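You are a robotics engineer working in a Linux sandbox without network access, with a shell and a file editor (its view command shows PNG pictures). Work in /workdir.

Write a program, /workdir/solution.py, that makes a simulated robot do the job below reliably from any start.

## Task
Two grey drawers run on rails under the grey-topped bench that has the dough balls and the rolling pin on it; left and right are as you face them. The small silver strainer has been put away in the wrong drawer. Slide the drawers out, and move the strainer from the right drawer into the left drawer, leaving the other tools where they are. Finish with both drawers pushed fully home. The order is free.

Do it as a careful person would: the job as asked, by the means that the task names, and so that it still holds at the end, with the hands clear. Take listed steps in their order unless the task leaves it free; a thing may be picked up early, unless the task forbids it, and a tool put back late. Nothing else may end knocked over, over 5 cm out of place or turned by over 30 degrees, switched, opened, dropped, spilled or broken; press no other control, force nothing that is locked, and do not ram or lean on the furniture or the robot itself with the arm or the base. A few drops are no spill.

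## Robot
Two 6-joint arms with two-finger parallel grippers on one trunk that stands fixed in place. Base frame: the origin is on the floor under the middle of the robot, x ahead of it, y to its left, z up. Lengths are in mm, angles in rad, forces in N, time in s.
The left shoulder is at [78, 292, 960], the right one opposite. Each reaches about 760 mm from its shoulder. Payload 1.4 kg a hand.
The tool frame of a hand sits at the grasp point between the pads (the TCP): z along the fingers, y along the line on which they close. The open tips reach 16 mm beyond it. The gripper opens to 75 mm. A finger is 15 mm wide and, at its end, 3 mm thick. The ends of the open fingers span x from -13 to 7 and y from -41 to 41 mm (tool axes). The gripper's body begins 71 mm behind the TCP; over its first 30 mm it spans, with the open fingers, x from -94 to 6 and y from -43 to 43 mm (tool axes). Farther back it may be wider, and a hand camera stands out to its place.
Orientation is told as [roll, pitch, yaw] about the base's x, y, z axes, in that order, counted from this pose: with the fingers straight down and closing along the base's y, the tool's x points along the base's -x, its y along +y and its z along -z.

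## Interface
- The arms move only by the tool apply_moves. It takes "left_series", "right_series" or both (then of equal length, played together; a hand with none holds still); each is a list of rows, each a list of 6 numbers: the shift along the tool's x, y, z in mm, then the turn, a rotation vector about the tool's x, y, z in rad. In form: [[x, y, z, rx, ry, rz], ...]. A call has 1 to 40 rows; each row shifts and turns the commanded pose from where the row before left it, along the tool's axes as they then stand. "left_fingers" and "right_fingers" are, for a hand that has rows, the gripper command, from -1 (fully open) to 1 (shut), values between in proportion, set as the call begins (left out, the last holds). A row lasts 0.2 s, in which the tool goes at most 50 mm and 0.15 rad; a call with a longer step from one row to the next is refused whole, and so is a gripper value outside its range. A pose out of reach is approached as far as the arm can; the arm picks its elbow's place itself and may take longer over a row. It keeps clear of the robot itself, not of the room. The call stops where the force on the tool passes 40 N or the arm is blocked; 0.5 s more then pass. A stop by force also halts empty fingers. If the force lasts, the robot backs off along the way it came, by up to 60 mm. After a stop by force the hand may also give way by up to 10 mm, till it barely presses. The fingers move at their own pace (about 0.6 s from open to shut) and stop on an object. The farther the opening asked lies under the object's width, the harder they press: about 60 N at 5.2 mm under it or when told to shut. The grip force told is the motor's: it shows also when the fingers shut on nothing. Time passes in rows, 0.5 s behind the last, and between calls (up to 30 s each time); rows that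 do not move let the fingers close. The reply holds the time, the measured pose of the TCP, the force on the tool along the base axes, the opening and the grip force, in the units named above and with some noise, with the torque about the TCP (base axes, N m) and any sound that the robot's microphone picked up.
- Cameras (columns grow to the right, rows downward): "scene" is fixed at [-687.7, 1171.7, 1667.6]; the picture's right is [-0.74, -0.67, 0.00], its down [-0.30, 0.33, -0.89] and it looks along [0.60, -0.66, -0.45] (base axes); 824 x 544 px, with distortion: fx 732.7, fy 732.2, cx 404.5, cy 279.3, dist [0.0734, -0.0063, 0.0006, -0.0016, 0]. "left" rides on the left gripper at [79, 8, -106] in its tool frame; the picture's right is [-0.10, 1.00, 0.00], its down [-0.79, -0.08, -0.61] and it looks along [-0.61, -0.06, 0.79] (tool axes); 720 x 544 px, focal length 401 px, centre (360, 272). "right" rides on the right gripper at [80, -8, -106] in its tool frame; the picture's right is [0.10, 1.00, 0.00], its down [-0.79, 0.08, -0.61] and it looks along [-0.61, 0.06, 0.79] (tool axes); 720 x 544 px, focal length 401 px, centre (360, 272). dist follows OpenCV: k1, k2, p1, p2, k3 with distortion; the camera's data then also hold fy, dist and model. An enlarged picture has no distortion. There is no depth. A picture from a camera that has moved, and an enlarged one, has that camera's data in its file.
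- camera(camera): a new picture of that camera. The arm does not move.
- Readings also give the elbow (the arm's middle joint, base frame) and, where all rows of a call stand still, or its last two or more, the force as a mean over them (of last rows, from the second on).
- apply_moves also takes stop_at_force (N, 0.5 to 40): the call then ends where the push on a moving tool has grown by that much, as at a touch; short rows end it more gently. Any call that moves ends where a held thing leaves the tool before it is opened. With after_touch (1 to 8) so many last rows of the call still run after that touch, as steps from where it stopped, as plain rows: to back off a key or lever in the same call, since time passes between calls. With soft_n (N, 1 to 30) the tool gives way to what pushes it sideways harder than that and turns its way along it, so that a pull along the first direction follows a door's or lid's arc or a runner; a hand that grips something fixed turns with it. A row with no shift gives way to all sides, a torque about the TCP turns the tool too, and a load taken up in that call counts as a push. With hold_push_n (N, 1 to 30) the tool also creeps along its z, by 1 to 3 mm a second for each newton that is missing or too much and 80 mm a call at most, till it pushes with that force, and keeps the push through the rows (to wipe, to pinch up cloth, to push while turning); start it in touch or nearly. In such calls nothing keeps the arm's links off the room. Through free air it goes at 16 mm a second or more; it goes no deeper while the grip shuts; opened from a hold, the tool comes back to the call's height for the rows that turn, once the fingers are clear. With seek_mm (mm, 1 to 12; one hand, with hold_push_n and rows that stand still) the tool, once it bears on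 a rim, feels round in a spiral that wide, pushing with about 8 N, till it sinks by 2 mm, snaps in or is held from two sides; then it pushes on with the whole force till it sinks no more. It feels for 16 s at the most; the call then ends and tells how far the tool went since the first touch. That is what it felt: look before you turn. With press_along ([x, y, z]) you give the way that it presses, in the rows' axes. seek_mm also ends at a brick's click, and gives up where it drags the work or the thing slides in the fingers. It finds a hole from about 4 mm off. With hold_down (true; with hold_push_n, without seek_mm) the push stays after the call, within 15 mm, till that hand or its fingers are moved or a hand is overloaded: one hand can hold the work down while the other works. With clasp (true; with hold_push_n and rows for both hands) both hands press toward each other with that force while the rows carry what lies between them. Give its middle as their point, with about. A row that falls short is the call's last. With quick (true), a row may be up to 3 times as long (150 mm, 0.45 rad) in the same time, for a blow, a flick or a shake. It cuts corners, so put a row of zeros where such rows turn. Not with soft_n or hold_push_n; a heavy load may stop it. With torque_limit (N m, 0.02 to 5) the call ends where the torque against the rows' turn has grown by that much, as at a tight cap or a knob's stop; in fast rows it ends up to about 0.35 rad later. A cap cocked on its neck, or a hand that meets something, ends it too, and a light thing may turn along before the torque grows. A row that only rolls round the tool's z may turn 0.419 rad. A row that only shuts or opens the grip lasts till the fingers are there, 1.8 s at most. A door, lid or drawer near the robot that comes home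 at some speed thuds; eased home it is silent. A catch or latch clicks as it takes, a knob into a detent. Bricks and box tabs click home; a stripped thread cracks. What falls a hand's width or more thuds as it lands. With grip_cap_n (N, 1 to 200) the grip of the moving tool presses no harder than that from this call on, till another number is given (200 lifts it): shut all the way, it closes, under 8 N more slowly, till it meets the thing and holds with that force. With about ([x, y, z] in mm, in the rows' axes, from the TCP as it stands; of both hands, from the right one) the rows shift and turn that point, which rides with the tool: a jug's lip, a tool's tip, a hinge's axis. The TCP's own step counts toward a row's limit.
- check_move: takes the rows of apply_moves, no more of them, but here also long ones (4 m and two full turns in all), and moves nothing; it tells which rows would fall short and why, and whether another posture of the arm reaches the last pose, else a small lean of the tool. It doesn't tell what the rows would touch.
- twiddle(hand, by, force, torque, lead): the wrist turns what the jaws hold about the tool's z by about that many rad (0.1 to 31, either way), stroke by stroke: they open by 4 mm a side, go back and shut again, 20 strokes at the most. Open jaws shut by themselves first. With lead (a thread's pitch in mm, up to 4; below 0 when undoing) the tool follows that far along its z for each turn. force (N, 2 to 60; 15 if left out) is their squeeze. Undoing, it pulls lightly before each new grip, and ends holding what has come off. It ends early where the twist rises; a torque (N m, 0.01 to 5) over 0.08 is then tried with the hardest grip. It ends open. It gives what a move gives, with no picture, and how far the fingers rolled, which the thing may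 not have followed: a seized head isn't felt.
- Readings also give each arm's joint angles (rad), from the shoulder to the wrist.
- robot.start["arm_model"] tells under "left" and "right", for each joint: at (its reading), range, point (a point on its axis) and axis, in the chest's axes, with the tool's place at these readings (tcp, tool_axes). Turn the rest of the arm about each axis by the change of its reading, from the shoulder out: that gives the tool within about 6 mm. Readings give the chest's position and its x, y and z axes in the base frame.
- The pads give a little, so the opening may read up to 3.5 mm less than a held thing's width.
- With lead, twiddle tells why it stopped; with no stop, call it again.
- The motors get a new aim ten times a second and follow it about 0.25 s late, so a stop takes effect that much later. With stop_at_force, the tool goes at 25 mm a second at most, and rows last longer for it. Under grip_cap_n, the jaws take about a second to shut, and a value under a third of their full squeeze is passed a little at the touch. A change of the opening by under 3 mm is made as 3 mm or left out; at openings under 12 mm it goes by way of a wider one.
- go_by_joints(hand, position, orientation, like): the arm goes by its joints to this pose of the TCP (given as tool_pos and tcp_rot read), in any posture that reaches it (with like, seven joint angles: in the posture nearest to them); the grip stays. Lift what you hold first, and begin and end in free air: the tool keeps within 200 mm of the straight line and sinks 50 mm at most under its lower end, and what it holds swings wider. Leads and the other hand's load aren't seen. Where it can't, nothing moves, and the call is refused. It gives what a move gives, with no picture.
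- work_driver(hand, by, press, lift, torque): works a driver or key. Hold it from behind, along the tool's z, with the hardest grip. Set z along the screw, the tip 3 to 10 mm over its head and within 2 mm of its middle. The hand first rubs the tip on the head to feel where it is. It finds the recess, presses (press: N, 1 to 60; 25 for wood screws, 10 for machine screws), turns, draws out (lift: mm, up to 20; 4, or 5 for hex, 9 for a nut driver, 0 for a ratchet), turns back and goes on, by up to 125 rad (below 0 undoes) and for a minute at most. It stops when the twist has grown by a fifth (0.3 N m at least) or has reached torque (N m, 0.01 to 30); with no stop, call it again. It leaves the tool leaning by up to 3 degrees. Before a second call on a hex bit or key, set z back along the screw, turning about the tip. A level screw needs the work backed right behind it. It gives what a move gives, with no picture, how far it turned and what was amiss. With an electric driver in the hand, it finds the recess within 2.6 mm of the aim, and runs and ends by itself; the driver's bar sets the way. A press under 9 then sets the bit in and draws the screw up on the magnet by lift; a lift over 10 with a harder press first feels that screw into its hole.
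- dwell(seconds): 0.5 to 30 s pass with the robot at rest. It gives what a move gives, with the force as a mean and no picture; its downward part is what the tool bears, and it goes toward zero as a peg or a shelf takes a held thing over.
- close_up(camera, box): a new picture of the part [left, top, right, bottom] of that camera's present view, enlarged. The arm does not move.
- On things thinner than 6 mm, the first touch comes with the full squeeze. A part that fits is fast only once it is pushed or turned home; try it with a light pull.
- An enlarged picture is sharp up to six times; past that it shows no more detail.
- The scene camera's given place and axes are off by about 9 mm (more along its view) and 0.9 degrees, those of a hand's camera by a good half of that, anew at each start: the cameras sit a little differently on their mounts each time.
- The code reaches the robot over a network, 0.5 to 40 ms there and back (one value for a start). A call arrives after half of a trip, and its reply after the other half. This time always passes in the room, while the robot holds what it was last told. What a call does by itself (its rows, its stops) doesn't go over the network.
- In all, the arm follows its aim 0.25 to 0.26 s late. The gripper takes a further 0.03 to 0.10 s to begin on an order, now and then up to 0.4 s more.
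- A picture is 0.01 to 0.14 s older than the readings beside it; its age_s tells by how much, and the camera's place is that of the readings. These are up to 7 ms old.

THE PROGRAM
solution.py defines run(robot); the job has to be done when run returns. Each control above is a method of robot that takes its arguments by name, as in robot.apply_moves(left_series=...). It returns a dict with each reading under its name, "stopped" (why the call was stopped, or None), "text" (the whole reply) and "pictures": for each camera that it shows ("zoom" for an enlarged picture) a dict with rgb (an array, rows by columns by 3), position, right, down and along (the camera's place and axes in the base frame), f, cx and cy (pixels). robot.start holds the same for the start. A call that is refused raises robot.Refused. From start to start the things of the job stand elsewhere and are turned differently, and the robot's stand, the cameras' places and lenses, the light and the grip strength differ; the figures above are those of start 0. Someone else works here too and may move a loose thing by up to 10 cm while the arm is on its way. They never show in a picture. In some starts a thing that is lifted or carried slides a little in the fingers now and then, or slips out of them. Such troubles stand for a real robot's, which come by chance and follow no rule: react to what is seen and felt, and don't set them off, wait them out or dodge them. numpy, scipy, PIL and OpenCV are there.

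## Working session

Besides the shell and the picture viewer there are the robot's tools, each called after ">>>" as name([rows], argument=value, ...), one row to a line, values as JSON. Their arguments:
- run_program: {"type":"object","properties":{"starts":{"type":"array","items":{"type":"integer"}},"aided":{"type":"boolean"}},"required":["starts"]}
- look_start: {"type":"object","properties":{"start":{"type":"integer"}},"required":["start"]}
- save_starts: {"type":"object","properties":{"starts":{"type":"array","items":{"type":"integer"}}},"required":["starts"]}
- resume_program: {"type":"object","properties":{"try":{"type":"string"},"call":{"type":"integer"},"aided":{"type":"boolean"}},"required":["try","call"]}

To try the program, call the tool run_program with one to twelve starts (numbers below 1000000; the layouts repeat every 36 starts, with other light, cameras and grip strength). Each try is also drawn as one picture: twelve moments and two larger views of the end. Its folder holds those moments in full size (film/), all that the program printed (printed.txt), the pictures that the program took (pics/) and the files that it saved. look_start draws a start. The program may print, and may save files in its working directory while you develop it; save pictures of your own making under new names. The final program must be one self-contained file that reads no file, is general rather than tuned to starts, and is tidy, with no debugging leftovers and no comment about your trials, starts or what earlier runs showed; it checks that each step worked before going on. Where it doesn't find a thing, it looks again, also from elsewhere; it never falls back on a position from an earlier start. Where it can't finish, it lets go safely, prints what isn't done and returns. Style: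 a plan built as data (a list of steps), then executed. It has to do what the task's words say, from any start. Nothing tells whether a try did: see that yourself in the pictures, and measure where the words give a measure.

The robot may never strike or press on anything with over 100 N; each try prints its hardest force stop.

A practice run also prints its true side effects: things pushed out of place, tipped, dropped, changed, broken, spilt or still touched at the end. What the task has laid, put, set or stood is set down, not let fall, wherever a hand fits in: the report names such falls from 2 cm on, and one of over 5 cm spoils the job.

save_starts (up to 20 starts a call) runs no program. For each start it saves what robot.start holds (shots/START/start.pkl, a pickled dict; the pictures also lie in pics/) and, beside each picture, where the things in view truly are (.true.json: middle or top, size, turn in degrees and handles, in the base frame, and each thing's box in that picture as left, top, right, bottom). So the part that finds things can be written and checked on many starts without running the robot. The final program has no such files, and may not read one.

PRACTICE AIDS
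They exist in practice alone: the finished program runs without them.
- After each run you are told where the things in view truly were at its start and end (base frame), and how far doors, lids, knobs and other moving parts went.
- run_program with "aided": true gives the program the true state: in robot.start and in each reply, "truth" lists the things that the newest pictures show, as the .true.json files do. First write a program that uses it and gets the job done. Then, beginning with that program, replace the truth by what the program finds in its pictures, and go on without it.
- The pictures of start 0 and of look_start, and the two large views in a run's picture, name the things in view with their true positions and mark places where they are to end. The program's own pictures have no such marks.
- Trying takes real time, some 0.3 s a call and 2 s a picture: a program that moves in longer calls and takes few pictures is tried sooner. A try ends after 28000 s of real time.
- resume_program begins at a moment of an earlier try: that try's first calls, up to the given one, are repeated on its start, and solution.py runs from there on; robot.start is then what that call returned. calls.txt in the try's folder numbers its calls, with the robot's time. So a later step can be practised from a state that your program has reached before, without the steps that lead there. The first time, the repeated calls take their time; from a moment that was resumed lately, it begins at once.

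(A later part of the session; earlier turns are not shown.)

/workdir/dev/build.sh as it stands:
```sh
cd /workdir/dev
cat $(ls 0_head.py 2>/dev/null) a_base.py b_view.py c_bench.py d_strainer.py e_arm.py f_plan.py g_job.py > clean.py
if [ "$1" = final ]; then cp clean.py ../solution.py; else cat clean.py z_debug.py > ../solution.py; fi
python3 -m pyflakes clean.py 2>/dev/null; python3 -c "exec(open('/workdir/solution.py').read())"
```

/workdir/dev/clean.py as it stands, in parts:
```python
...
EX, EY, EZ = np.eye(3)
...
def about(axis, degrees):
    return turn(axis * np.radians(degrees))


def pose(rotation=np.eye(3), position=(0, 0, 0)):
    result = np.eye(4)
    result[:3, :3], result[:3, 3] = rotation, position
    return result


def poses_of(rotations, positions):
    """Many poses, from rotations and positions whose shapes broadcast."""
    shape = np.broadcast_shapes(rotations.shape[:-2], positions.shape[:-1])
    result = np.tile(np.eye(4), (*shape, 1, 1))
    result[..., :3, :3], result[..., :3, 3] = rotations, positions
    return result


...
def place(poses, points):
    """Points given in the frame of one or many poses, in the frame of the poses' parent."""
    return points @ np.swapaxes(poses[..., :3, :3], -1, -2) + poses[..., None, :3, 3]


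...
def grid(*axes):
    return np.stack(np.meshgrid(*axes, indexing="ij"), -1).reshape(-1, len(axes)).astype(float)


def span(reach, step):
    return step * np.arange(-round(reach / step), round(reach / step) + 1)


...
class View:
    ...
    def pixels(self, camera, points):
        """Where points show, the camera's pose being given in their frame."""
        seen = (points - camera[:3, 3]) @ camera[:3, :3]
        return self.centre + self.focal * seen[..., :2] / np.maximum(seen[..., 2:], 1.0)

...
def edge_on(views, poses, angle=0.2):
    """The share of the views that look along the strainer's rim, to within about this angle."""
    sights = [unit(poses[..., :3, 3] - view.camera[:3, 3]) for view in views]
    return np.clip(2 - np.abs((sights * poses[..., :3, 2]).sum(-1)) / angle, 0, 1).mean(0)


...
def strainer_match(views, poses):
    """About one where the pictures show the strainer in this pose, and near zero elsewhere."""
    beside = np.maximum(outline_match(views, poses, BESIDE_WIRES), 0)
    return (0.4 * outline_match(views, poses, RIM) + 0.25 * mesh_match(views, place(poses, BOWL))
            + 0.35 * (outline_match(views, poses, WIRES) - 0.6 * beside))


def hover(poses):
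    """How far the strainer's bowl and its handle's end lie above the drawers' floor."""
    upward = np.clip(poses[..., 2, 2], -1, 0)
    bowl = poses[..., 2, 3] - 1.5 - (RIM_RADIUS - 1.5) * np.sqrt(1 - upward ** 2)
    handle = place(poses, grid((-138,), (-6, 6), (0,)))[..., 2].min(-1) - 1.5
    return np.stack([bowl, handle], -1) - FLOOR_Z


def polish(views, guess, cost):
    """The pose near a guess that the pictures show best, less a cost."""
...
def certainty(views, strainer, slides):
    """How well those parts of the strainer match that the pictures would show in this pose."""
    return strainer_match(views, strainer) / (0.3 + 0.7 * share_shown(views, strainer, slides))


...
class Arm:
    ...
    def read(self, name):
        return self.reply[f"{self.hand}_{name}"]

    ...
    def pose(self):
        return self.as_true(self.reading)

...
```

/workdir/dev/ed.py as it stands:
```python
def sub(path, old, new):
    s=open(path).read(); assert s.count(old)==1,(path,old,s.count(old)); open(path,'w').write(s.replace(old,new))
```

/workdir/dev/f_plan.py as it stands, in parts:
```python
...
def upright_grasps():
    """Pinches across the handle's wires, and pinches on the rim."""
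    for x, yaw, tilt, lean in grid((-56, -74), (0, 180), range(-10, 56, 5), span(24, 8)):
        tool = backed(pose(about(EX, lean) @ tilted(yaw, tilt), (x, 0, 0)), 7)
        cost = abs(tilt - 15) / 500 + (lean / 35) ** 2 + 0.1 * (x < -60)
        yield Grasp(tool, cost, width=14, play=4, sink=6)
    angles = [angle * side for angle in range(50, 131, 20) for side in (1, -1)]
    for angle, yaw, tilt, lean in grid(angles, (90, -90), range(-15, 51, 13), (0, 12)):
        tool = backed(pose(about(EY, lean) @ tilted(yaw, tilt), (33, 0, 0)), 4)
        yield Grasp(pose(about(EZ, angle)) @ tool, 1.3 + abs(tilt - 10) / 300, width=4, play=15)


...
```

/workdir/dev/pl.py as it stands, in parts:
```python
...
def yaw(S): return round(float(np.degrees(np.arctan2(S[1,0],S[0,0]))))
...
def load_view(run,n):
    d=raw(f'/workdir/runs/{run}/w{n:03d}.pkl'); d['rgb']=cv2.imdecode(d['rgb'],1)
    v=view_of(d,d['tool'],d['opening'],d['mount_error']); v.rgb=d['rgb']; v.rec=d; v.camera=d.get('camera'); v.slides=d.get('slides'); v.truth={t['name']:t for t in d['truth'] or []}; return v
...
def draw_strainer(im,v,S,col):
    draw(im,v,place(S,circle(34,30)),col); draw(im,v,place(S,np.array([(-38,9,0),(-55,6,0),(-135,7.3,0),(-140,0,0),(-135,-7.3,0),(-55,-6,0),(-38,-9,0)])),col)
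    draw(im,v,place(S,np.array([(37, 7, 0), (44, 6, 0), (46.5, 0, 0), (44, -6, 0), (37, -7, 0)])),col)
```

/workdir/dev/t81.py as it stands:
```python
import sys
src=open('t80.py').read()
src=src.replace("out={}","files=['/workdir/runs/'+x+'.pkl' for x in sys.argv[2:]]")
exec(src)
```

View /workdir/pics/a.png

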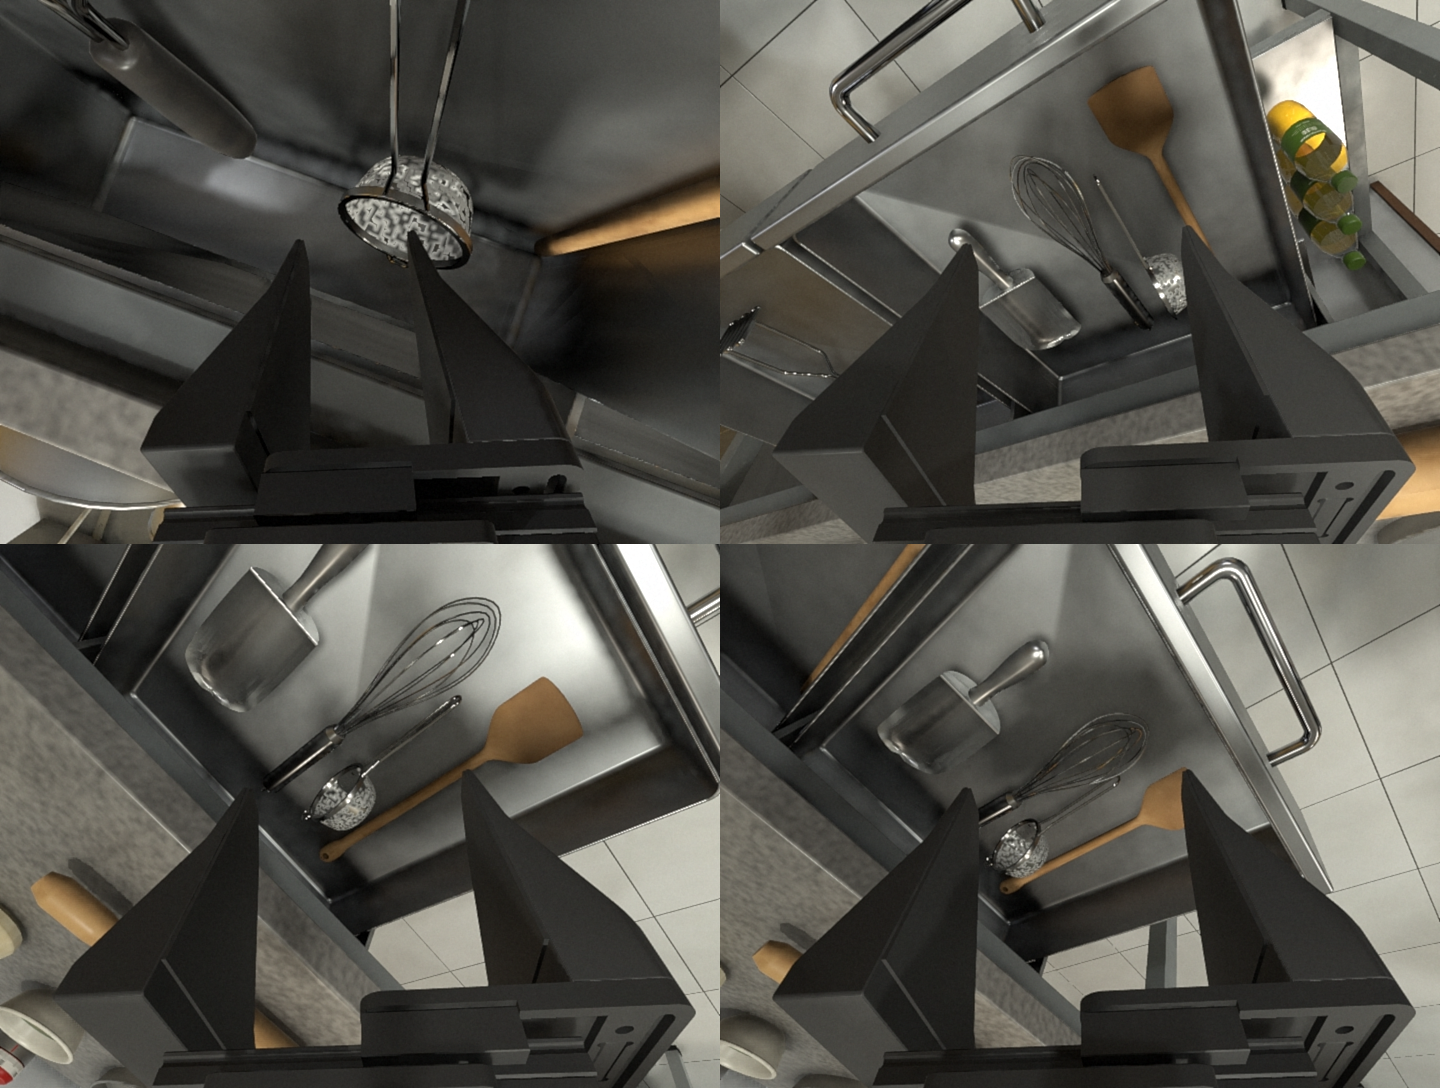

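```bash
cd /workdir/dev && sed -n 58,260p d_strainer.py
```

```text
def strainer_match(views, poses):
    """About one where the pictures show the strainer in this pose, and near zero elsewhere."""
    beside = np.maximum(outline_match(views, poses, BESIDE_WIRES), 0)
    return (0.4 * outline_match(views, poses, RIM) + 0.25 * mesh_match(views, place(poses, BOWL))
            + 0.35 * (outline_match(views, poses, WIRES) - 0.6 * beside))


def hover(poses):
    """How far the strainer's bowl and its handle's end lie above the drawers' floor."""
    upward = np.clip(poses[..., 2, 2], -1, 0)
    bowl = poses[..., 2, 3] - 1.5 - (RIM_RADIUS - 1.5) * np.sqrt(1 - upward ** 2)
    handle = place(poses, grid((-138,), (-6, 6), (0,)))[..., 2].min(-1) - 1.5
    return np.stack([bowl, handle], -1) - FLOOR_Z


def polish(views, guess, cost):
    """The pose near a guess that the pictures show best, less a cost."""
    random = np.random.default_rng(0)
    best, spread = guess, np.diag([3, 3, 3, 0.06, 0.05, 0.02])
    for _ in range(12):
        moves = random.normal(size=(240, 6)) @ spread
        moves[0] = 0
        poses = poses_of(turn(moves[:, 3:]), moves[:, :3])
        order = np.argsort(cost(best @ poses) - strainer_match(views, best @ poses))[:24]
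        middle = moves[order].mean(0)
        best = best @ pose(turn(middle[3:]), middle[:3])
        spread = np.linalg.qr(np.r_[(moves[order] - middle) / np.sqrt(24), 0.35 * spread], "r")
    return best


def find_strainer(views, places):
    """The likeliest pose of the strainer with its rim about one of these places."""
    def unrest(poses):
        heights = hover(poses)
        off_floor = 0.02 * np.log1p((heights / 3) ** 2) + 0.02 * np.maximum(-heights - 2, 0)
        rolled = 0.02 * np.log1p((poses[..., 2, 1] / 0.05) ** 2)
        return off_floor.sum(-1) + rolled + 0.5 * edge_on(views, poses)

    places = places[np.argsort(-mesh_match(views, places[:, None] + MESH))[:2500]]
    leans = np.r_[[np.zeros(3)], circle(0.25, 8)[1:], circle(0.55, 10)[1:], circle(0.9, 14)[1:]]
    rims = poses_of(turn(leans)[None], places[:, None]).reshape(-1, 4, 4)
    rims = rims[hover(rims @ OVERTURN)[:, 0] > -3]
    scores = (outline_match(views, rims, RIM) * (1 - edge_on(views, rims))
              + 0.6 * mesh_match(views, place(rims, MESH)))
    spins = poses_of(turn(np.radians(np.arange(0, 360, 1.5))[:, None] * EZ), np.zeros(3))
    tips = poses_of(turn(np.radians(span(14, 7))[:, None] * EY), np.zeros(3))
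    level = np.unique(rims[np.argsort((rims[:, 2, 2] < 0.95) - scores)[:100], :3, 3], axis=0)
    rest = AT_REST if places[0, 2] > FLOOR_Z + 10 else FACE_DOWN
    families = [poses_of((spins @ rest)[None, :, :3, :3], level[:, None]).reshape(-1, 4, 4)]
    for _ in range(4):
        rim = rims[np.argmax(scores)]
        scores[np.linalg.norm(rims[:, :3, 3] - rim[:3, 3], axis=-1) < 12] = -1
        tries = (rim @ spins[:, None] @ tips).reshape(-1, 4, 4)
        families.append(np.r_[tries, tries @ OVERTURN])
    guesses = [tries[np.argmax(strainer_match(views, tries) - unrest(tries) / 3)]
               for tries in families]
    found = [polish(views, guess, unrest) for guess in guesses]
    return max(found, key=lambda result: strainer_match(views, result) - unrest(result))


def refind_strainer(views, expected):
    """The likeliest pose of the strainer near the expected one, in views from one place. These
    tell little about its distance, and seen edge on it would fit any straight line."""
    sight = unit(expected[:3, 3] - views[0].camera[:3, 3])

    def surprise(poses):
        shift, turned = (poses - expected)[..., :3, 3], (poses - expected)[..., :3, :3]
        return ((shift ** 2).sum(-1) / 8000 + (shift @ sight) ** 2 / 2500
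                + 3 * (turned ** 2).sum((-1, -2)) + 0.3 * edge_on(views, poses, 0.08))

    shifts = grid(span(26, 2), span(26, 2), span(16, 4))
    tries = poses_of(expected[:3, :3], expected[:3, 3] + shifts)
    guesses = [tries[np.argmax(strainer_match([view], tries) - surprise(tries))] for view in views]
    found = [polish(views, guess, surprise) for guess in (expected, *guesses)]
    return max(found, key=lambda result: strainer_match(views, result) - surprise(result))


def share_shown(views, strainer, slides):
    """How much of the strainer the pictures would show in this pose."""
    shown = 0
    for view, (outline, weight) in itertools.product(views, ((RIM, 0.65), (WIRES, 0.35))):
        points = place(strainer, outline[0])
        clear = sample(view.clear, view.pixels(view.camera, points))
        shown += weight * np.mean(clear * in_sight(points, view.camera[:3, 3], slides))
    return shown / len(views)


def certainty(views, strainer, slides):
    """How well those parts of the strainer match that the pictures would show in this pose."""
    return strainer_match(views, strainer) / (0.3 + 0.7 * share_shown(views, strainer, slides))


def strainer_mask(view, strainer):
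    """One in the part of a picture that the strainer takes up."""
    mask = np.zeros(view.grey.shape, np.float32)
    for part in (np.r_[circle(41, 16), circle(33, 12, -22), circle(22, 8, -35), [(52, 0, 0)]],
                 grid((-30, -146), (-14, 14), (-3, 3))):
        pixels = view.pixels(view.camera, place(strainer, part))
        cv2.fillConvexPoly(mask, cv2.convexHull(pixels.astype(np.int32)), 1)
    return mask


class Clutter:
    """Tells how far points are from the things that lie in a drawer; inside them, below zero.

    A cell is taken as filled if no picture shows a plain surface there and two pictures show it
    against the drawer's lit floor. The strainer is left out.
    """
    CELL = 4.0

    def __init__(self, views, name, slides, strainer):
        origin = drawer_origin(name, slides)
        axes = [np.arange(INSIDE_FRONT + 16, INSIDE_BACK - 4, self.CELL), span(160, self.CELL),
                FLOOR_Z + np.arange(0, 100, self.CELL)]
        cells = np.stack(np.meshgrid(*axes, indexing="ij"), -1) + origin
        layers = cells[:, :, 2:17]
        seen, bare = np.zeros((2, *layers.shape[:3]), int)
        for view in views:
            eye, pixels = view.camera[:3, 3], view.pixels(view.camera, layers)
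            shown = (sample(view.clear, pixels) > 0.5) & in_sight(layers, eye, slides)
            bare += shown & (sample(view.busy, pixels) < 0.5)
            behind = eye + (layers - eye) * (FLOOR_Z - eye[2]) / (layers[..., 2:] - eye[2])
            shown &= behind[..., 0] < SHADE_X
            shown &= np.abs(behind[..., 1] - origin[1]) < INSIDE_HALF - 14
            seen += shown & (sample(strainer_mask(view, strainer), pixels) < 0.5)
        lumps = label((bare == 0) & (seen >= 2))[0]
        free = np.ones(cells.shape[:3], bool)
        free[:, :, 2:17] = (lumps == 0) | (np.bincount(lumps.ravel())[lumps] < 50)
        free[-1, 0, 0] = False  # so that distances are defined in an empty drawer, too
        self.corner = cells[0, 0, 0]
        self.distance = self.CELL * (distance_transform_edt(free) - distance_transform_edt(~free))
        known = (seen + bare)[::2, ::2, 0] >= 2
        self.floor_seen = layers[::2, ::2, 0][known] * (1, 1, 0)

    def gap(self, points):
        index = np.moveaxis((points - self.corner) / self.CELL, -1, 0)
        return map_coordinates(self.distance, index, order=1, cval=99.0, prefilter=False)
```

```bash
cd /workdir/dev && grep -l "find_strainer\|spot_strainer" t*.py | tr '\n' ' '; echo; cat t66.py | head -40; cat sab.py; wc -l clean.py; grep -c "" /dev/null; grep "^STRAINER" ../runs/030_start1076/log.txt | cut -c1-140 | tail -32
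```

```text
t16.py t30.py t34.py t50.py t52.py t53.py t54.py t57.py t58.py t66.py t67.py t68.py 
exec(open('pl.py').read())
run=sys.argv[1]; ns=[int(x) for x in sys.argv[2].split(',')]
vs=[load_view(run,n) for n in ns]; sl=vs[-1].slides
j=Job.__new__(Job); j.slides=sl; name=sys.argv[3]
depths = np.arange(INSIDE_FRONT + 20, INSIDE_BACK - 30, 3); places = grid(depths, span(INSIDE_HALF + 10, 3), (0,))
S=find_strainer(vs,places+drawer_origin(name,sl)+ON_FLOOR[0]*EZ); print(S[:3,3],yaw(S),certainty(vs,S,sl))
ims=[]
for v in vs:
    im=v.rgb.copy(); c=v.pixels(v.camera,place(S,np.array([(-40.,0,0)])))[0].astype(int); x0,y0=np.clip(c-130,0,(460,284))
    a=im[y0:y0+260,x0:x0+260].copy(); draw_strainer(im,v,S,(255,255,0)); b=im[y0:y0+260,x0:x0+260]
    ims.append(cv2.resize(np.vstack([a,b]),None,fx=1.4,fy=1.4))
cv2.imwrite('../pics/a.png',np.hstack(ims)[...,::-1])
_plan=plan_next_transfer; _SAB=[True]
def plan_next_transfer(*a,**k):
    t=_plan(*a,**k); L=t.landing
    if _SAB[0] and L[1,3]>0:
        _SAB[0]=False
        end=place(L,np.array([(-120.,0,0)]))[0]
        sl=a[2]['left']
        shift=(-sl+45-end[0],0,0) if abs(yaw_of(L))<60 else (0,348-L[1,3],0)
        log('SABOTAGE',shift)
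        t.way_in=[shifted(p,np.array(shift,float)) for p in t.way_in]
    return t
def yaw_of(S): return np.degrees(np.arctan2(S[1,0],S[0,0]))
1566 clean.py
0
STRAINER [23, 24, 25, 26] [ -4.4 223.5 729.6] 0 [13.2  0.5 55.7] [-0.4  0.2] 0.36 0.37 3.3s
STRAINER [23, 24, 25, 26] [ 12.3 226.9 697.9] 3 [  0.2  -0.6 -57.3] [ 0.1 -0.1] 0.35 0.36 2.3s
STRAINER [27, 28, 29, 30] [ 75.8 -84.7 730.4] 147 [13.9  0.9 55.6] [ 0.4 -0.6] 0.28 0.32 3.8s
STRAINER [27, 28, 29, 30] [ 99.7 -62.3 697.4] 80 [  0.    0.  -57.3] [-0.1 -0.1] 0.26 0.29 2.6s
STRAINER [23, 24, 25, 26] [ -4.4 223.5 729.6] 0 [13.2  0.5 55.7] [-0.4  0.2] 0.36 0.37 3.6s
STRAINER [23, 24, 25, 26] [ 12.3 226.9 697.9] 3 [  0.2  -0.6 -57.3] [ 0.1 -0.1] 0.35 0.36 2.5s
STRAINER [23, 24, 25, 26] [  9.2 223.3 728. ] 1 [12.9  0.6 55.8] [-2.  -0.6] 0.33 0.35 2.8s
STRAINER [23, 24, 25, 26] [ -6.2 222.8 730.3] 1 [13.6 -0.  55.7] [0.3 0.1] 0.35 0.36 3.2s
STRAINER [23, 24, 25, 26] [-10.3 221.9 747.7] 2 [20.8  0.2 53.4] [17.7  0.1] 0.37 0.38 3.2s
STRAINER [23, 24, 25, 26] [-18.7 219.6 756.8] 1 [23.4  2.3 52.3] [26.8  2.7] 0.35 0.36 3.5s
STRAINER [23, 24, 25, 26] [-40.9 224.6 778.1] -56 [33.6 -0.2 46.4] [48.1 -0.3] 0.28 0.30 3.4s
STRAINER [27, 28, 29, 30] [ 75.8 -84.7 730.4] 147 [13.9  0.9 55.6] [ 0.4 -0.6] 0.28 0.32 3.7s
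STRAINER [27, 28, 29, 30] [ 99.7 -62.3 697.4] 80 [  0.    0.  -57.3] [-0.1 -0.1] 0.26 0.29 2.6s
STRAINER [27, 28, 29, 30] [ 94.5 -76.  704.1] 120 [  2.8   0.1 -57.2] [ 5.  -0.1] 0.24 0.27 2.9s
STRAINER [27, 28, 29, 30] [ 67.9 -93.1 731.6] 126 [13.6  1.6 55.6] [1.6 1. ] 0.26 0.27 3.9s
STRAINER [27, 28, 29, 30] [  47.7 -106.8  749.8] 139 [21.2 -1.3 53.2] [19.8  1.2] 0.26 0.27 3.6s
STRAINER [27, 28, 29, 30] [  31.3 -107.9  763.5] 143 [17.2  0.2 54.7] [33.5 24.5] 0.27 0.28 3.6s
STRAINER [27, 28, 29, 30] [  18.  -103.1  774.2] 144 [17.8 -0.1 54.5] [44.2 33.7] 0.27 0.29 3.5s
STRAINER [23, 24, 25, 26, 31, 32, 33] [ -2.3 226.5 731.4] 2 [14.   0.2 55.6] [1.4 0.1] 0.37 0.38 6.4s
STRAINER [23, 24, 25, 26, 31, 32, 33] [ 13.9 226.5 697.4] 4 [ -0.2  -0.2 -57.3] [-0.3  0.4] 0.34 0.35 4.8s
STRAINER [23, 24, 25, 26, 31, 32, 33] [ -0.5 224.5 726. ] 0 [11.8  0.5 56.1] [-4. -0.] 0.36 0.37 4.9s
STRAINER [23, 24, 25, 26, 31, 32, 33] [ -3.1 226.1 735.1] 2 [15.5  0.6 55.2] [5.1 0.3] 0.39 0.40 6.1s
STRAINER [23, 24, 25, 26, 31, 32, 33] [-11.1 222.6 748. ] 3 [21.1  0.2 53.3] [18.  -0.4] 0.36 0.37 6.7s
STRAINER [23, 24, 25, 26, 31, 32, 33] [-29.7 220.4 762.8] 6 [27.   0.1 50.6] [32.8  0.3] 0.28 0.29 6.3s
STRAINER [23, 24, 25, 26, 31, 32, 33] [-23.5 215.4 763. ] 18 [26.9 -0.3 50.6] [33.   0.6] 0.26 0.26 6.4s
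STRAINER [27, 28, 29, 30, 34, 35, 36] [  70.7 -100.   730. ] 139 [13.3 -0.2 55.7] [0.  0.4] 0.27 0.30 7.0s
STRAINER [27, 28, 29, 30, 34, 35, 36] [ 97.6 -56.8 698.2] 73 [  0.3   0.5 -57.3] [0.4 0. ] 0.26 0.28 5.0s
STRAINER [27, 28, 29, 30, 34, 35, 36] [ 83.  -70.2 710.9] 79 [  5.7   0.  -57. ] [10.1 -0.4] 0.26 0.28 5.3s
STRAINER [27, 28, 29, 30, 34, 35, 36] [  64.3 -102.3  734.6] 143 [15.1 -1.5 55.3] [4.6 0.6] 0.26 0.29 6.9s
STRAINER [27, 28, 29, 30, 34, 35, 36] [  48.9 -106.8  750.5] 137 [21.5 -1.  53.1] [20.5  1.1] 0.26 0.27 6.6s
STRAINER [27, 28, 29, 30, 34, 35, 36] [  34.1 -124.   766.2] 140 [17.6  0.3 54.5] [36.2 26.2] 0.26 0.28 6.5s
STRAINER [27, 28, 29, 30, 34, 35, 36] [  21.4 -108.2  776. ] 136 [18.4  0.5 54.2] [46.  34.1] 0.24 0.26 6.5s
```

```bash
cd /workdir/dev && cat > t85.py <<'EOF'
exec(open('pl.py').read())
np.set_printoptions(suppress=True,precision=2)
vs=[load_view('030_start1076',n) for n in (23,24,25,26)]; sl=vs[-1].slides
res=[]
for roll in (77,-77,90,-90,65,-65):
    G=pose(about(EZ,2)@about(EY,-11)@about(EX,roll),(3,222,730))
    best=None
    tries=poses_of(G[:3,:3],G[:3,3]+grid(span(24,2),span(24,2),span(4,2)))
    G=tries[np.argmax(strainer_match(vs,tries))]
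    S=polish(vs,G,lambda p:0*p[...,0,0])
    print(roll,S[:3,3],yaw(S),np.degrees(np.arcsin(S[2,0])).round(1),np.degrees(np.arctan2(S[2,1],S[2,2])).round(1),hover(S),strainer_match(vs,S).round(2),certainty(vs,S,sl).round(2),edge_on(vs,S))
    res.append((strainer_match(vs,S),S))
S=max(res,key=lambda r:r[0])[1]
ims=[]
for v in vs:
    im=v.rgb.copy(); c=v.pixels(v.camera,place(S,np.array([(-40.,0,0)])))[0].astype(int); x0,y0=np.clip(c-130,0,(460,284))
    a=im[y0:y0+260,x0:x0+260].copy(); draw_strainer(im,v,S,(255,255,0)); b=im[y0:y0+260,x0:x0+260]
    ims.append(cv2.resize(np.vstack([a,b]),None,fx=1.4,fy=1.4))
cv2.imwrite('../pics/a.png',np.hstack(ims)[...,::-1])
EOF
OMP_NUM_THREADS=1 python3 t85.py
```

```text
77 [ -6.71 218.91 730.85] 0 6.7 77.9 [ 0.85 11.34] 0.5 0.5 0.5078545977770589
-77 [-18.59 227.86 726.54] 6 8.7 -85.1 [-3.46  2.2 ] 0.37 0.38 0.8723762267210629
90 [-13.08 218.87 737.31] -2 13.6 80.3 [7.31 1.68] 0.41 0.41 0.5067101517093635
-90 [ -8.9  219.65 732.71] -1 10.6 -102.7 [3.47 4.14] 0.42 0.42 0.4409644509590484
65 [ -7.74 219.82 731.67] -2 12.3 75.5 [ 1.67 -0.91] 0.47 0.47 0.3630187485379091
-65 [ 15.18 229.72 727.6 ] 3 10.6 -59.4 [-2.4  -0.46] 0.3 0.31 0.4218202043307543
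```

View /workdir/pics/a.png

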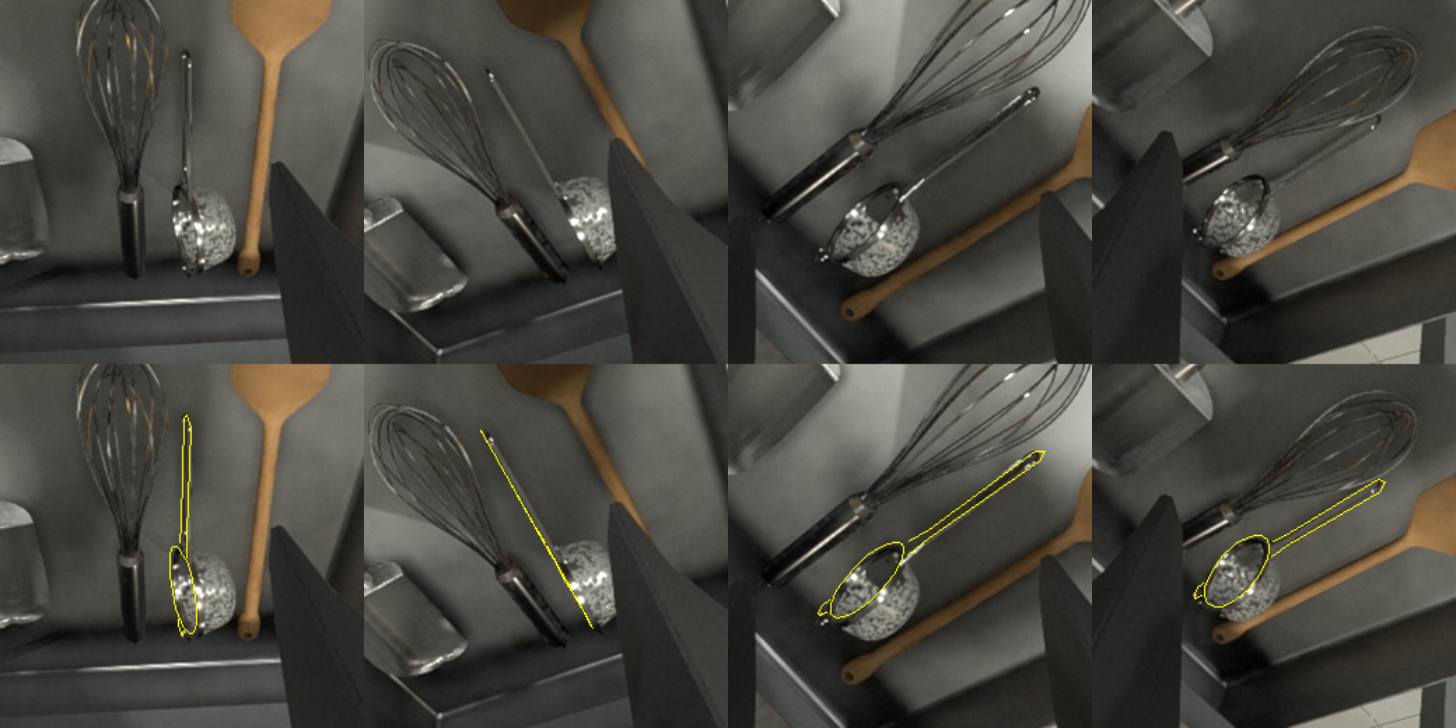

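```bash
cd /workdir/dev && PYTHONPATH=. python3 - <<'EOF'
from ed import sub
sub('f_plan.py','''    """Pinches across the handle's wires, and pinches on the rim."""
''','''    """Pinches across the handle's wires, which roll over in fingers that lean far sideways, and
    pinches on the rim."""
''')
sub('f_plan.py','''        cost = abs(tilt - 15) / 500 + (lean / 35) ** 2 + 0.1 * (x < -60)
''','''        cost = abs(tilt - 15) / 500 + np.interp(abs(lean), (0, 8, 16, 24), (0, 0.05, 0.25, 1.4))
        cost += 0.1 * (x < -60)
''')
EOF
sh build.sh && OMP_NUM_THREADS=1 python3 t81.py clean.py 030_start1076/plan018 029_start1104/plan022 019_start100/plan022 2>&1 | tail; ls ../runs/029_start1104/plan* ../runs/030_start1076/plan*
```

```text
030_start1076/plan018 3.22 r w14 to   11 -132  -10 pitch 3 [-78.   0.   6.] out 30.0 -75.0 15 in 30.0 -75.0 15 17s
029_start1104/plan022 2.49 r w 4 to -192  252  170 pitch 13 [ 23. -24.   3.] out 45.0 -25.0 0 in 45.0 0.0 0 18s
../runs/029_start1104/plan022.pkl
../runs/029_start1104/plan034.pkl
../runs/030_start1076/plan018.pkl
```

>>> run_program(starts=[1076,1088,1089,1090,1091,1093,1095,1096,1103,1106,1113,1114], aided=true)

```text
start 1076: the program ran to its end; ended at 939 s after 990 calls; force stops 0; side effects: none; picture: runs/031_start1076/film.png
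truly, at the start (base frame, mm): right shaping bench drawer middle [790.0, -180.0, 723.0], slid to 0.0 (shut 0.0, open 320.0); left shaping bench drawer middle [790.0, 180.0, 723.0], slid to 0.0 (shut 0.0, open 320.0)
truly, at the end (base frame, mm): right shaping bench drawer middle [790.0, -180.0, 723.0], slid to 0.0 (shut 0.0, open 320.0); left shaping bench drawer middle [790.0, 180.0, 723.0], slid to 0.0 (shut 0.0, open 320.0); tea strainer middle [769.0, 253.0, 720.0], turned -21.0 degrees
truly, parts that move: right shaping bench drawer slides from 0 (shut) to 320 (open) mm: 0 at the start, 0 to 305.7 on the way, 0 at the end; left shaping bench drawer slides from 0 (shut) to 320 (open) mm: 0 at the start, 0 to 305.7 on the way, 0 at the end
Trying to move the strainer into the left drawer: the left arm was stopped: stopped in row 3 (left hand): the held thing left the tool; the commanded pose is now the measured one
Trying to move the strainer into the left drawer: the strainer is no longer where it was seen
All steps are done.

start 1088: the program ran to its end; ended at 798 s after 804 calls; force stops 2, the hardest at 40 N; side effects: none; picture: runs/031_start1088/film.png
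truly, at the start (base frame, mm): right shaping bench drawer middle [790.0, -130.0, 723.0], slid to 0.0 (shut 0.0, open 320.0); left shaping bench drawer middle [790.0, 230.0, 723.0], slid to 0.0 (shut 0.0, open 320.0)
truly, at the end (base frame, mm): right shaping bench drawer middle [790.0, -130.0, 723.0], slid to 0.0 (shut 0.0, open 320.0); left shaping bench drawer middle [790.0, 230.0, 723.0], slid to 0.0 (shut 0.0, open 320.0); tea strainer middle [876.0, 279.0, 720.0], turned 1.0 degrees
truly, parts that move: right shaping bench drawer slides from 0 (shut) to 320 (open) mm: 0 at the start, 0 to 317.6 on the way, 0 at the end; left shaping bench drawer slides from 0 (shut) to 320 (open) mm: 0 at the start, 0 to 312.7 on the way, 0 at the end
Trying to move the strainer into the left drawer: the left arm was stopped: stopped in row 2 (left hand): the force on the tool passed its limit at 40 N (the readings are from after the stop); the commanded pose is now the measured one
Trying to move the strainer into the left drawer: the left arm was stopped: stopped in row 2 (left hand): the held thing left the tool; the commanded pose is now the measured one
All steps are done.

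start 1089: the program ran to its end; ended at 472 s after 510 calls; force stops 0; side effects: none; picture: runs/031_start1089/film.png
truly, at the start (base frame, mm): right shaping bench drawer middle [790.0, -180.0, 723.0], slid to 0.0 (shut 0.0, open 320.0); left shaping bench drawer middle [790.0, 180.0, 723.0], slid to 0.0 (shut 0.0, open 320.0); tea strainer middle [914.0, -180.0, 720.0], turned -178.0 degrees; left shaping bench drawer inside top [872.0, 180.0, 696.0], turned -90.0 degrees; rolling pin middle [740.0, 330.0, 908.0], turned -90.0 degrees; flour bowl middle [800.0, -280.0, 915.0], turned -180.0 degrees
truly, at the end (base frame, mm): right shaping bench drawer middle [790.0, -180.0, 723.0], slid to 0.0 (shut 0.0, open 320.0); left shaping bench drawer middle [790.0, 180.0, 723.0], slid to 0.0 (shut 0.0, open 320.0)
truly, parts that move: right shaping bench drawer slides from 0 (shut) to 320 (open) mm: 0 at the start, 0 to 319.4 on the way, 0 at the end; left shaping bench drawer slides from 0 (shut) to 320 (open) mm: 0 at the start, 0 to 310.1 on the way, 0 at the end
All steps are done.

start 1090: the program ran to its end; ended at 556 s after 539 calls; force stops 0; side effects: none; picture: runs/031_start1090/film.png
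truly, at the start (base frame, mm): right shaping bench drawer middle [790.0, -180.0, 723.0], slid to 0.0 (shut 0.0, open 320.0); left shaping bench drawer middle [790.0, 180.0, 723.0], slid to 0.0 (shut 0.0, open 320.0); tea strainer middle [912.0, -180.0, 720.0], turned -178.0 degrees; rolling pin middle [740.0, 330.0, 908.0], turned -90.0 degrees; flour bowl middle [800.0, -280.0, 915.0], turned -180.0 degrees
truly, at the end (base frame, mm): right shaping bench drawer middle [790.0, -180.0, 723.0], slid to 0.0 (shut 0.0, open 320.0); left shaping bench drawer middle [790.0, 180.0, 723.0], slid to 0.0 (shut 0.0, open 320.0)
truly, parts that move: right shaping bench drawer slides from 0 (shut) to 320 (open) mm: 0 at the start, 0 to 306.8 on the way, 0 at the end; left shaping bench drawer slides from 0 (shut) to 320 (open) mm: 0 at the start, 0 to 305.8 on the way, 0 at the end
Trying to move the strainer into the left drawer: the right arm was stopped: stopped in row 2 (right hand): the held thing left the tool; the commanded pose is now the measured one
All steps are done.

start 1091: the program ran to its end; ended at 420 s after 438 calls; force stops 0; side effects: none; picture: runs/031_start1091/film.png
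truly, at the start (base frame, mm): right shaping bench drawer middle [790.0, -180.0, 723.0], slid to 0.0 (shut 0.0, open 320.0); left shaping bench drawer middle [790.0, 180.0, 723.0], slid to 0.0 (shut 0.0, open 320.0); tea strainer middle [908.0, -180.0, 720.0], turned -178.0 degrees; rolling pin middle [740.0, 330.0, 908.0], turned -90.0 degrees; flour bowl middle [800.0, -280.0, 915.0], turned -180.0 degrees
truly, at the end (base frame, mm): right shaping bench drawer middle [790.0, -180.0, 723.0], slid to 0.0 (shut 0.0, open 320.0); left shaping bench drawer middle [790.0, 180.0, 723.0], slid to 0.0 (shut 0.0, open 320.0)
truly, parts that move: right shaping bench drawer slides from 0 (shut) to 320 (open) mm: 0 at the start, 0 to 306.5 on the way, 0 at the end; left shaping bench drawer slides from 0 (shut) to 320 (open) mm: 0 at the start, 0 to 303.5 on the way, 0 at the end
All steps are done.

start 1093: the program ran to its end; ended at 537 s after 541 calls; force stops 0; side effects: none; picture: runs/031_start1093/film.png
truly, at the start (base frame, mm): right shaping bench drawer middle [740.0, -180.0, 723.0], slid to 0.0 (shut 0.0, open 320.0); left shaping bench drawer middle [740.0, 180.0, 723.0], slid to 0.0 (shut 0.0, open 320.0); rolling pin middle [690.0, 330.0, 908.0], turned -90.0 degrees; flour bowl middle [750.0, -280.0, 915.0], turned -180.0 degrees; pastry brush middle [820.0, 400.0, 886.0], turned -100.0 degrees
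truly, at the end (base frame, mm): right shaping bench drawer middle [740.0, -180.0, 723.0], slid to 0.0 (shut 0.0, open 320.0); left shaping bench drawer middle [740.0, 180.0, 723.0], slid to 0.0 (shut 0.0, open 320.0); rolling pin middle [690.0, 330.0, 908.0], turned -90.0 degrees
truly, parts that move: right shaping bench drawer slides from 0 (shut) to 320 (open) mm: 0 at the start, 0 to 311.3 on the way, 0 at the end; left shaping bench drawer slides from 0 (shut) to 320 (open) mm: 0 at the start, 0 to 318.1 on the way, 0 at the end
All steps are done.

start 1095: the program ran to its end; ended at 454 s after 490 calls; force stops 0; side effects: none; picture: runs/031_start1095/film.png
truly, at the start (base frame, mm): right shaping bench drawer middle [790.0, -80.0, 723.0], slid to 0.0 (shut 0.0, open 320.0); left shaping bench drawer middle [790.0, 280.0, 723.0], slid to 0.0 (shut 0.0, open 320.0); rolling pin middle [740.0, 430.0, 908.0], turned -90.0 degrees; flour bowl middle [800.0, -180.0, 915.0], turned -180.0 degrees
truly, at the end (base frame, mm): right shaping bench drawer middle [790.0, -80.0, 723.0], slid to 0.0 (shut 0.0, open 320.0); left shaping bench drawer middle [790.0, 280.0, 723.0], slid to 0.0 (shut 0.0, open 320.0)
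truly, parts that move: right shaping bench drawer slides from 0 (shut) to 320 (open) mm: 0 at the start, 0 to 312 on the way, 0 at the end; left shaping bench drawer slides from 0 (shut) to 320 (open) mm: 0 at the start, 0 to 316 on the way, 0 at the end
All steps are done.

start 1096: the program ran to its end; ended at 512 s after 565 calls; force stops 0; side effects: none; picture: runs/031_start1096/film.png
truly, at the start (base frame, mm): right shaping bench drawer middle [690.0, -130.0, 723.0], slid to 0.0 (shut 0.0, open 320.0); left shaping bench drawer middle [690.0, 230.0, 723.0], slid to 0.0 (shut 0.0, open 320.0); rolling pin middle [640.0, 380.0, 908.0], turned -90.0 degrees; flour bowl middle [700.0, -230.0, 915.0], turned -180.0 degrees; pastry brush middle [770.0, 450.0, 886.0], turned -100.0 degrees; dough ball middle [720.0, 50.0, 899.0]; dough in a tub middle [750.0, -500.0, 907.0], turned 180.0 degrees; dough tub middle [750.0, -500.0, 944.0], turned -90.0 degrees; potato masher middle [772.0, -186.0, 726.0], turned -178.0 degrees; dough tub lid middle [750.0, -500.0, 1003.0], turned -90.0 degrees; whisk middle [772.0, 230.0, 723.0], turned 179.0 degrees
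truly, at the end (base frame, mm): right shaping bench drawer middle [690.0, -130.0, 723.0], slid to 0.0 (shut 0.0, open 320.0); left shaping bench drawer middle [690.0, 230.0, 723.0], slid to 0.0 (shut 0.0, open 320.0); tea strainer middle [688.0, 288.0, 720.0], turned 0.0 degrees; rolling pin middle [640.0, 380.0, 908.0], turned -90.0 degrees
truly, parts that move: right shaping bench drawer slides from 0 (shut) to 320 (open) mm: 0 at the start, 0 to 312.9 on the way, 0 at the end; left shaping bench drawer slides from 0 (shut) to 320 (open) mm: 0 at the start, 0 to 309.8 on the way, 0 at the end
All steps are done.

start 1103: the program ran to its end; ended at 482 s after 538 calls; force stops 0; side effects: none; picture: runs/031_start1103/film.png
truly, at the start (base frame, mm): right shaping bench drawer middle [690.0, -80.0, 723.0], slid to 0.0 (shut 0.0, open 320.0); left shaping bench drawer middle [690.0, 280.0, 723.0], slid to 0.0 (shut 0.0, open 320.0); rolling pin middle [640.0, 430.0, 908.0], turned -90.0 degrees; flour bowl middle [700.0, -180.0, 915.0], turned -180.0 degrees; dough ball middle [720.0, 100.0, 899.0]; dough tub lid middle [750.0, -450.0, 1003.0], turned -90.0 degrees; pastry brush middle [770.0, 500.0, 886.0], turned -100.0 degrees; wooden spatula middle [772.0, 380.0, 702.0], turned -178.0 degrees; flour scoop middle [772.0, 180.0, 717.0], turned 179.0 degrees; whisk middle [772.0, 280.0, 723.0], turned 179.0 degrees; dough ball middle [830.0, 200.0, 899.0]
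truly, at the end (base frame, mm): right shaping bench drawer middle [690.0, -80.0, 723.0], slid to 0.0 (shut 0.0, open 320.0); left shaping bench drawer middle [690.0, 280.0, 723.0], slid to 0.0 (shut 0.0, open 320.0); rolling pin middle [640.0, 430.0, 908.0], turned -90.0 degrees
truly, parts that move: right shaping bench drawer slides from 0 (shut) to 320 (open) mm: 0 at the start, 0 to 308.8 on the way, 0 at the end; left shaping bench drawer slides from 0 (shut) to 320 (open) mm: 0 at the start, 0 to 292.9 on the way, 0 at the end
All steps are done.

start 1106: the program ran to its end; ended at 505 s after 558 calls; force stops 0; side effects: none; picture: runs/031_start1106/film.png
truly, at the start (base frame, mm): right shaping bench drawer middle [690.0, -130.0, 723.0], slid to 0.0 (shut 0.0, open 320.0); left shaping bench drawer middle [690.0, 230.0, 723.0], slid to 0.0 (shut 0.0, open 320.0); tea strainer middle [747.0, -130.0, 720.0], turned -178.0 degrees; rolling pin middle [640.0, 380.0, 908.0], turned -90.0 degrees; flour bowl middle [700.0, -230.0, 915.0], turned -180.0 degrees; potato masher middle [747.0, -230.0, 726.0], turned -178.0 degrees; pastry brush middle [770.0, 450.0, 886.0], turned -100.0 degrees; dough in a tub middle [750.0, -500.0, 907.0], turned 180.0 degrees; dough tub middle [750.0, -500.0, 944.0], turned -90.0 degrees; dough ball middle [720.0, 50.0, 899.0]; wooden spatula middle [772.0, 330.0, 702.0], turned -178.0 degrees; dough tub lid middle [750.0, -500.0, 1003.0], turned -90.0 degrees; whisk middle [772.0, 230.0, 723.0], turned 179.0 degrees
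truly, at the end (base frame, mm): right shaping bench drawer middle [690.0, -130.0, 723.0], slid to 0.0 (shut 0.0, open 320.0); left shaping bench drawer middle [690.0, 230.0, 723.0], slid to 0.0 (shut 0.0, open 320.0); rolling pin middle [640.0, 380.0, 908.0], turned -90.0 degrees
truly, parts that move: right shaping bench drawer slides from 0 (shut) to 320 (open) mm: 0 at the start, 0 to 316.4 on the way, 0 at the end; left shaping bench drawer slides from 0 (shut) to 320 (open) mm: 0 at the start, 0 to 311.4 on the way, 0 at the end
All steps are done.

start 1113: the program ran to its end; ended at 589 s after 652 calls; force stops 0; side effects: none; picture: runs/031_start1113/film.png
truly, at the start (base frame, mm): right shaping bench drawer middle [840.0, -230.0, 723.0], slid to 0.0 (shut 0.0, open 320.0); left shaping bench drawer middle [840.0, 130.0, 723.0], slid to 0.0 (shut 0.0, open 320.0)
truly, at the end (base frame, mm): right shaping bench drawer middle [840.0, -230.0, 723.0], slid to 0.0 (shut 0.0, open 320.0); left shaping bench drawer middle [840.0, 130.0, 723.0], slid to 0.0 (shut 0.0, open 320.0)
truly, parts that move: right shaping bench drawer slides from 0 (shut) to 320 (open) mm: 0 at the start, 0 to 314.4 on the way, 0 at the end; left shaping bench drawer slides from 0 (shut) to 320 (open) mm: 0 at the start, 0 to 320 on the way, 0 at the end
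All steps are done.

start 1114: the program ran to its end; ended at 574 s after 637 calls; force stops 0; side effects: none; picture: runs/031_start1114/film.png
truly, at the start (base frame, mm): right shaping bench drawer middle [790.0, -180.0, 723.0], slid to 0.0 (shut 0.0, open 320.0); left shaping bench drawer middle [790.0, 180.0, 723.0], slid to 0.0 (shut 0.0, open 320.0)
truly, at the end (base frame, mm): right shaping bench drawer middle [790.0, -180.0, 723.0], slid to 0.0 (shut 0.0, open 320.0); left shaping bench drawer middle [790.0, 180.0, 723.0], slid to 0.1 (shut 0.0, open 320.0)
truly, parts that move: right shaping bench drawer slides from 0 (shut) to 320 (open) mm: 0 at the start, 0 to 313.7 on the way, 0 at the end; left shaping bench drawer slides from 0 (shut) to 320 (open) mm: 0 at the start, 0 to 305.8 on the way, 0.1 at the end
All steps are done.
```

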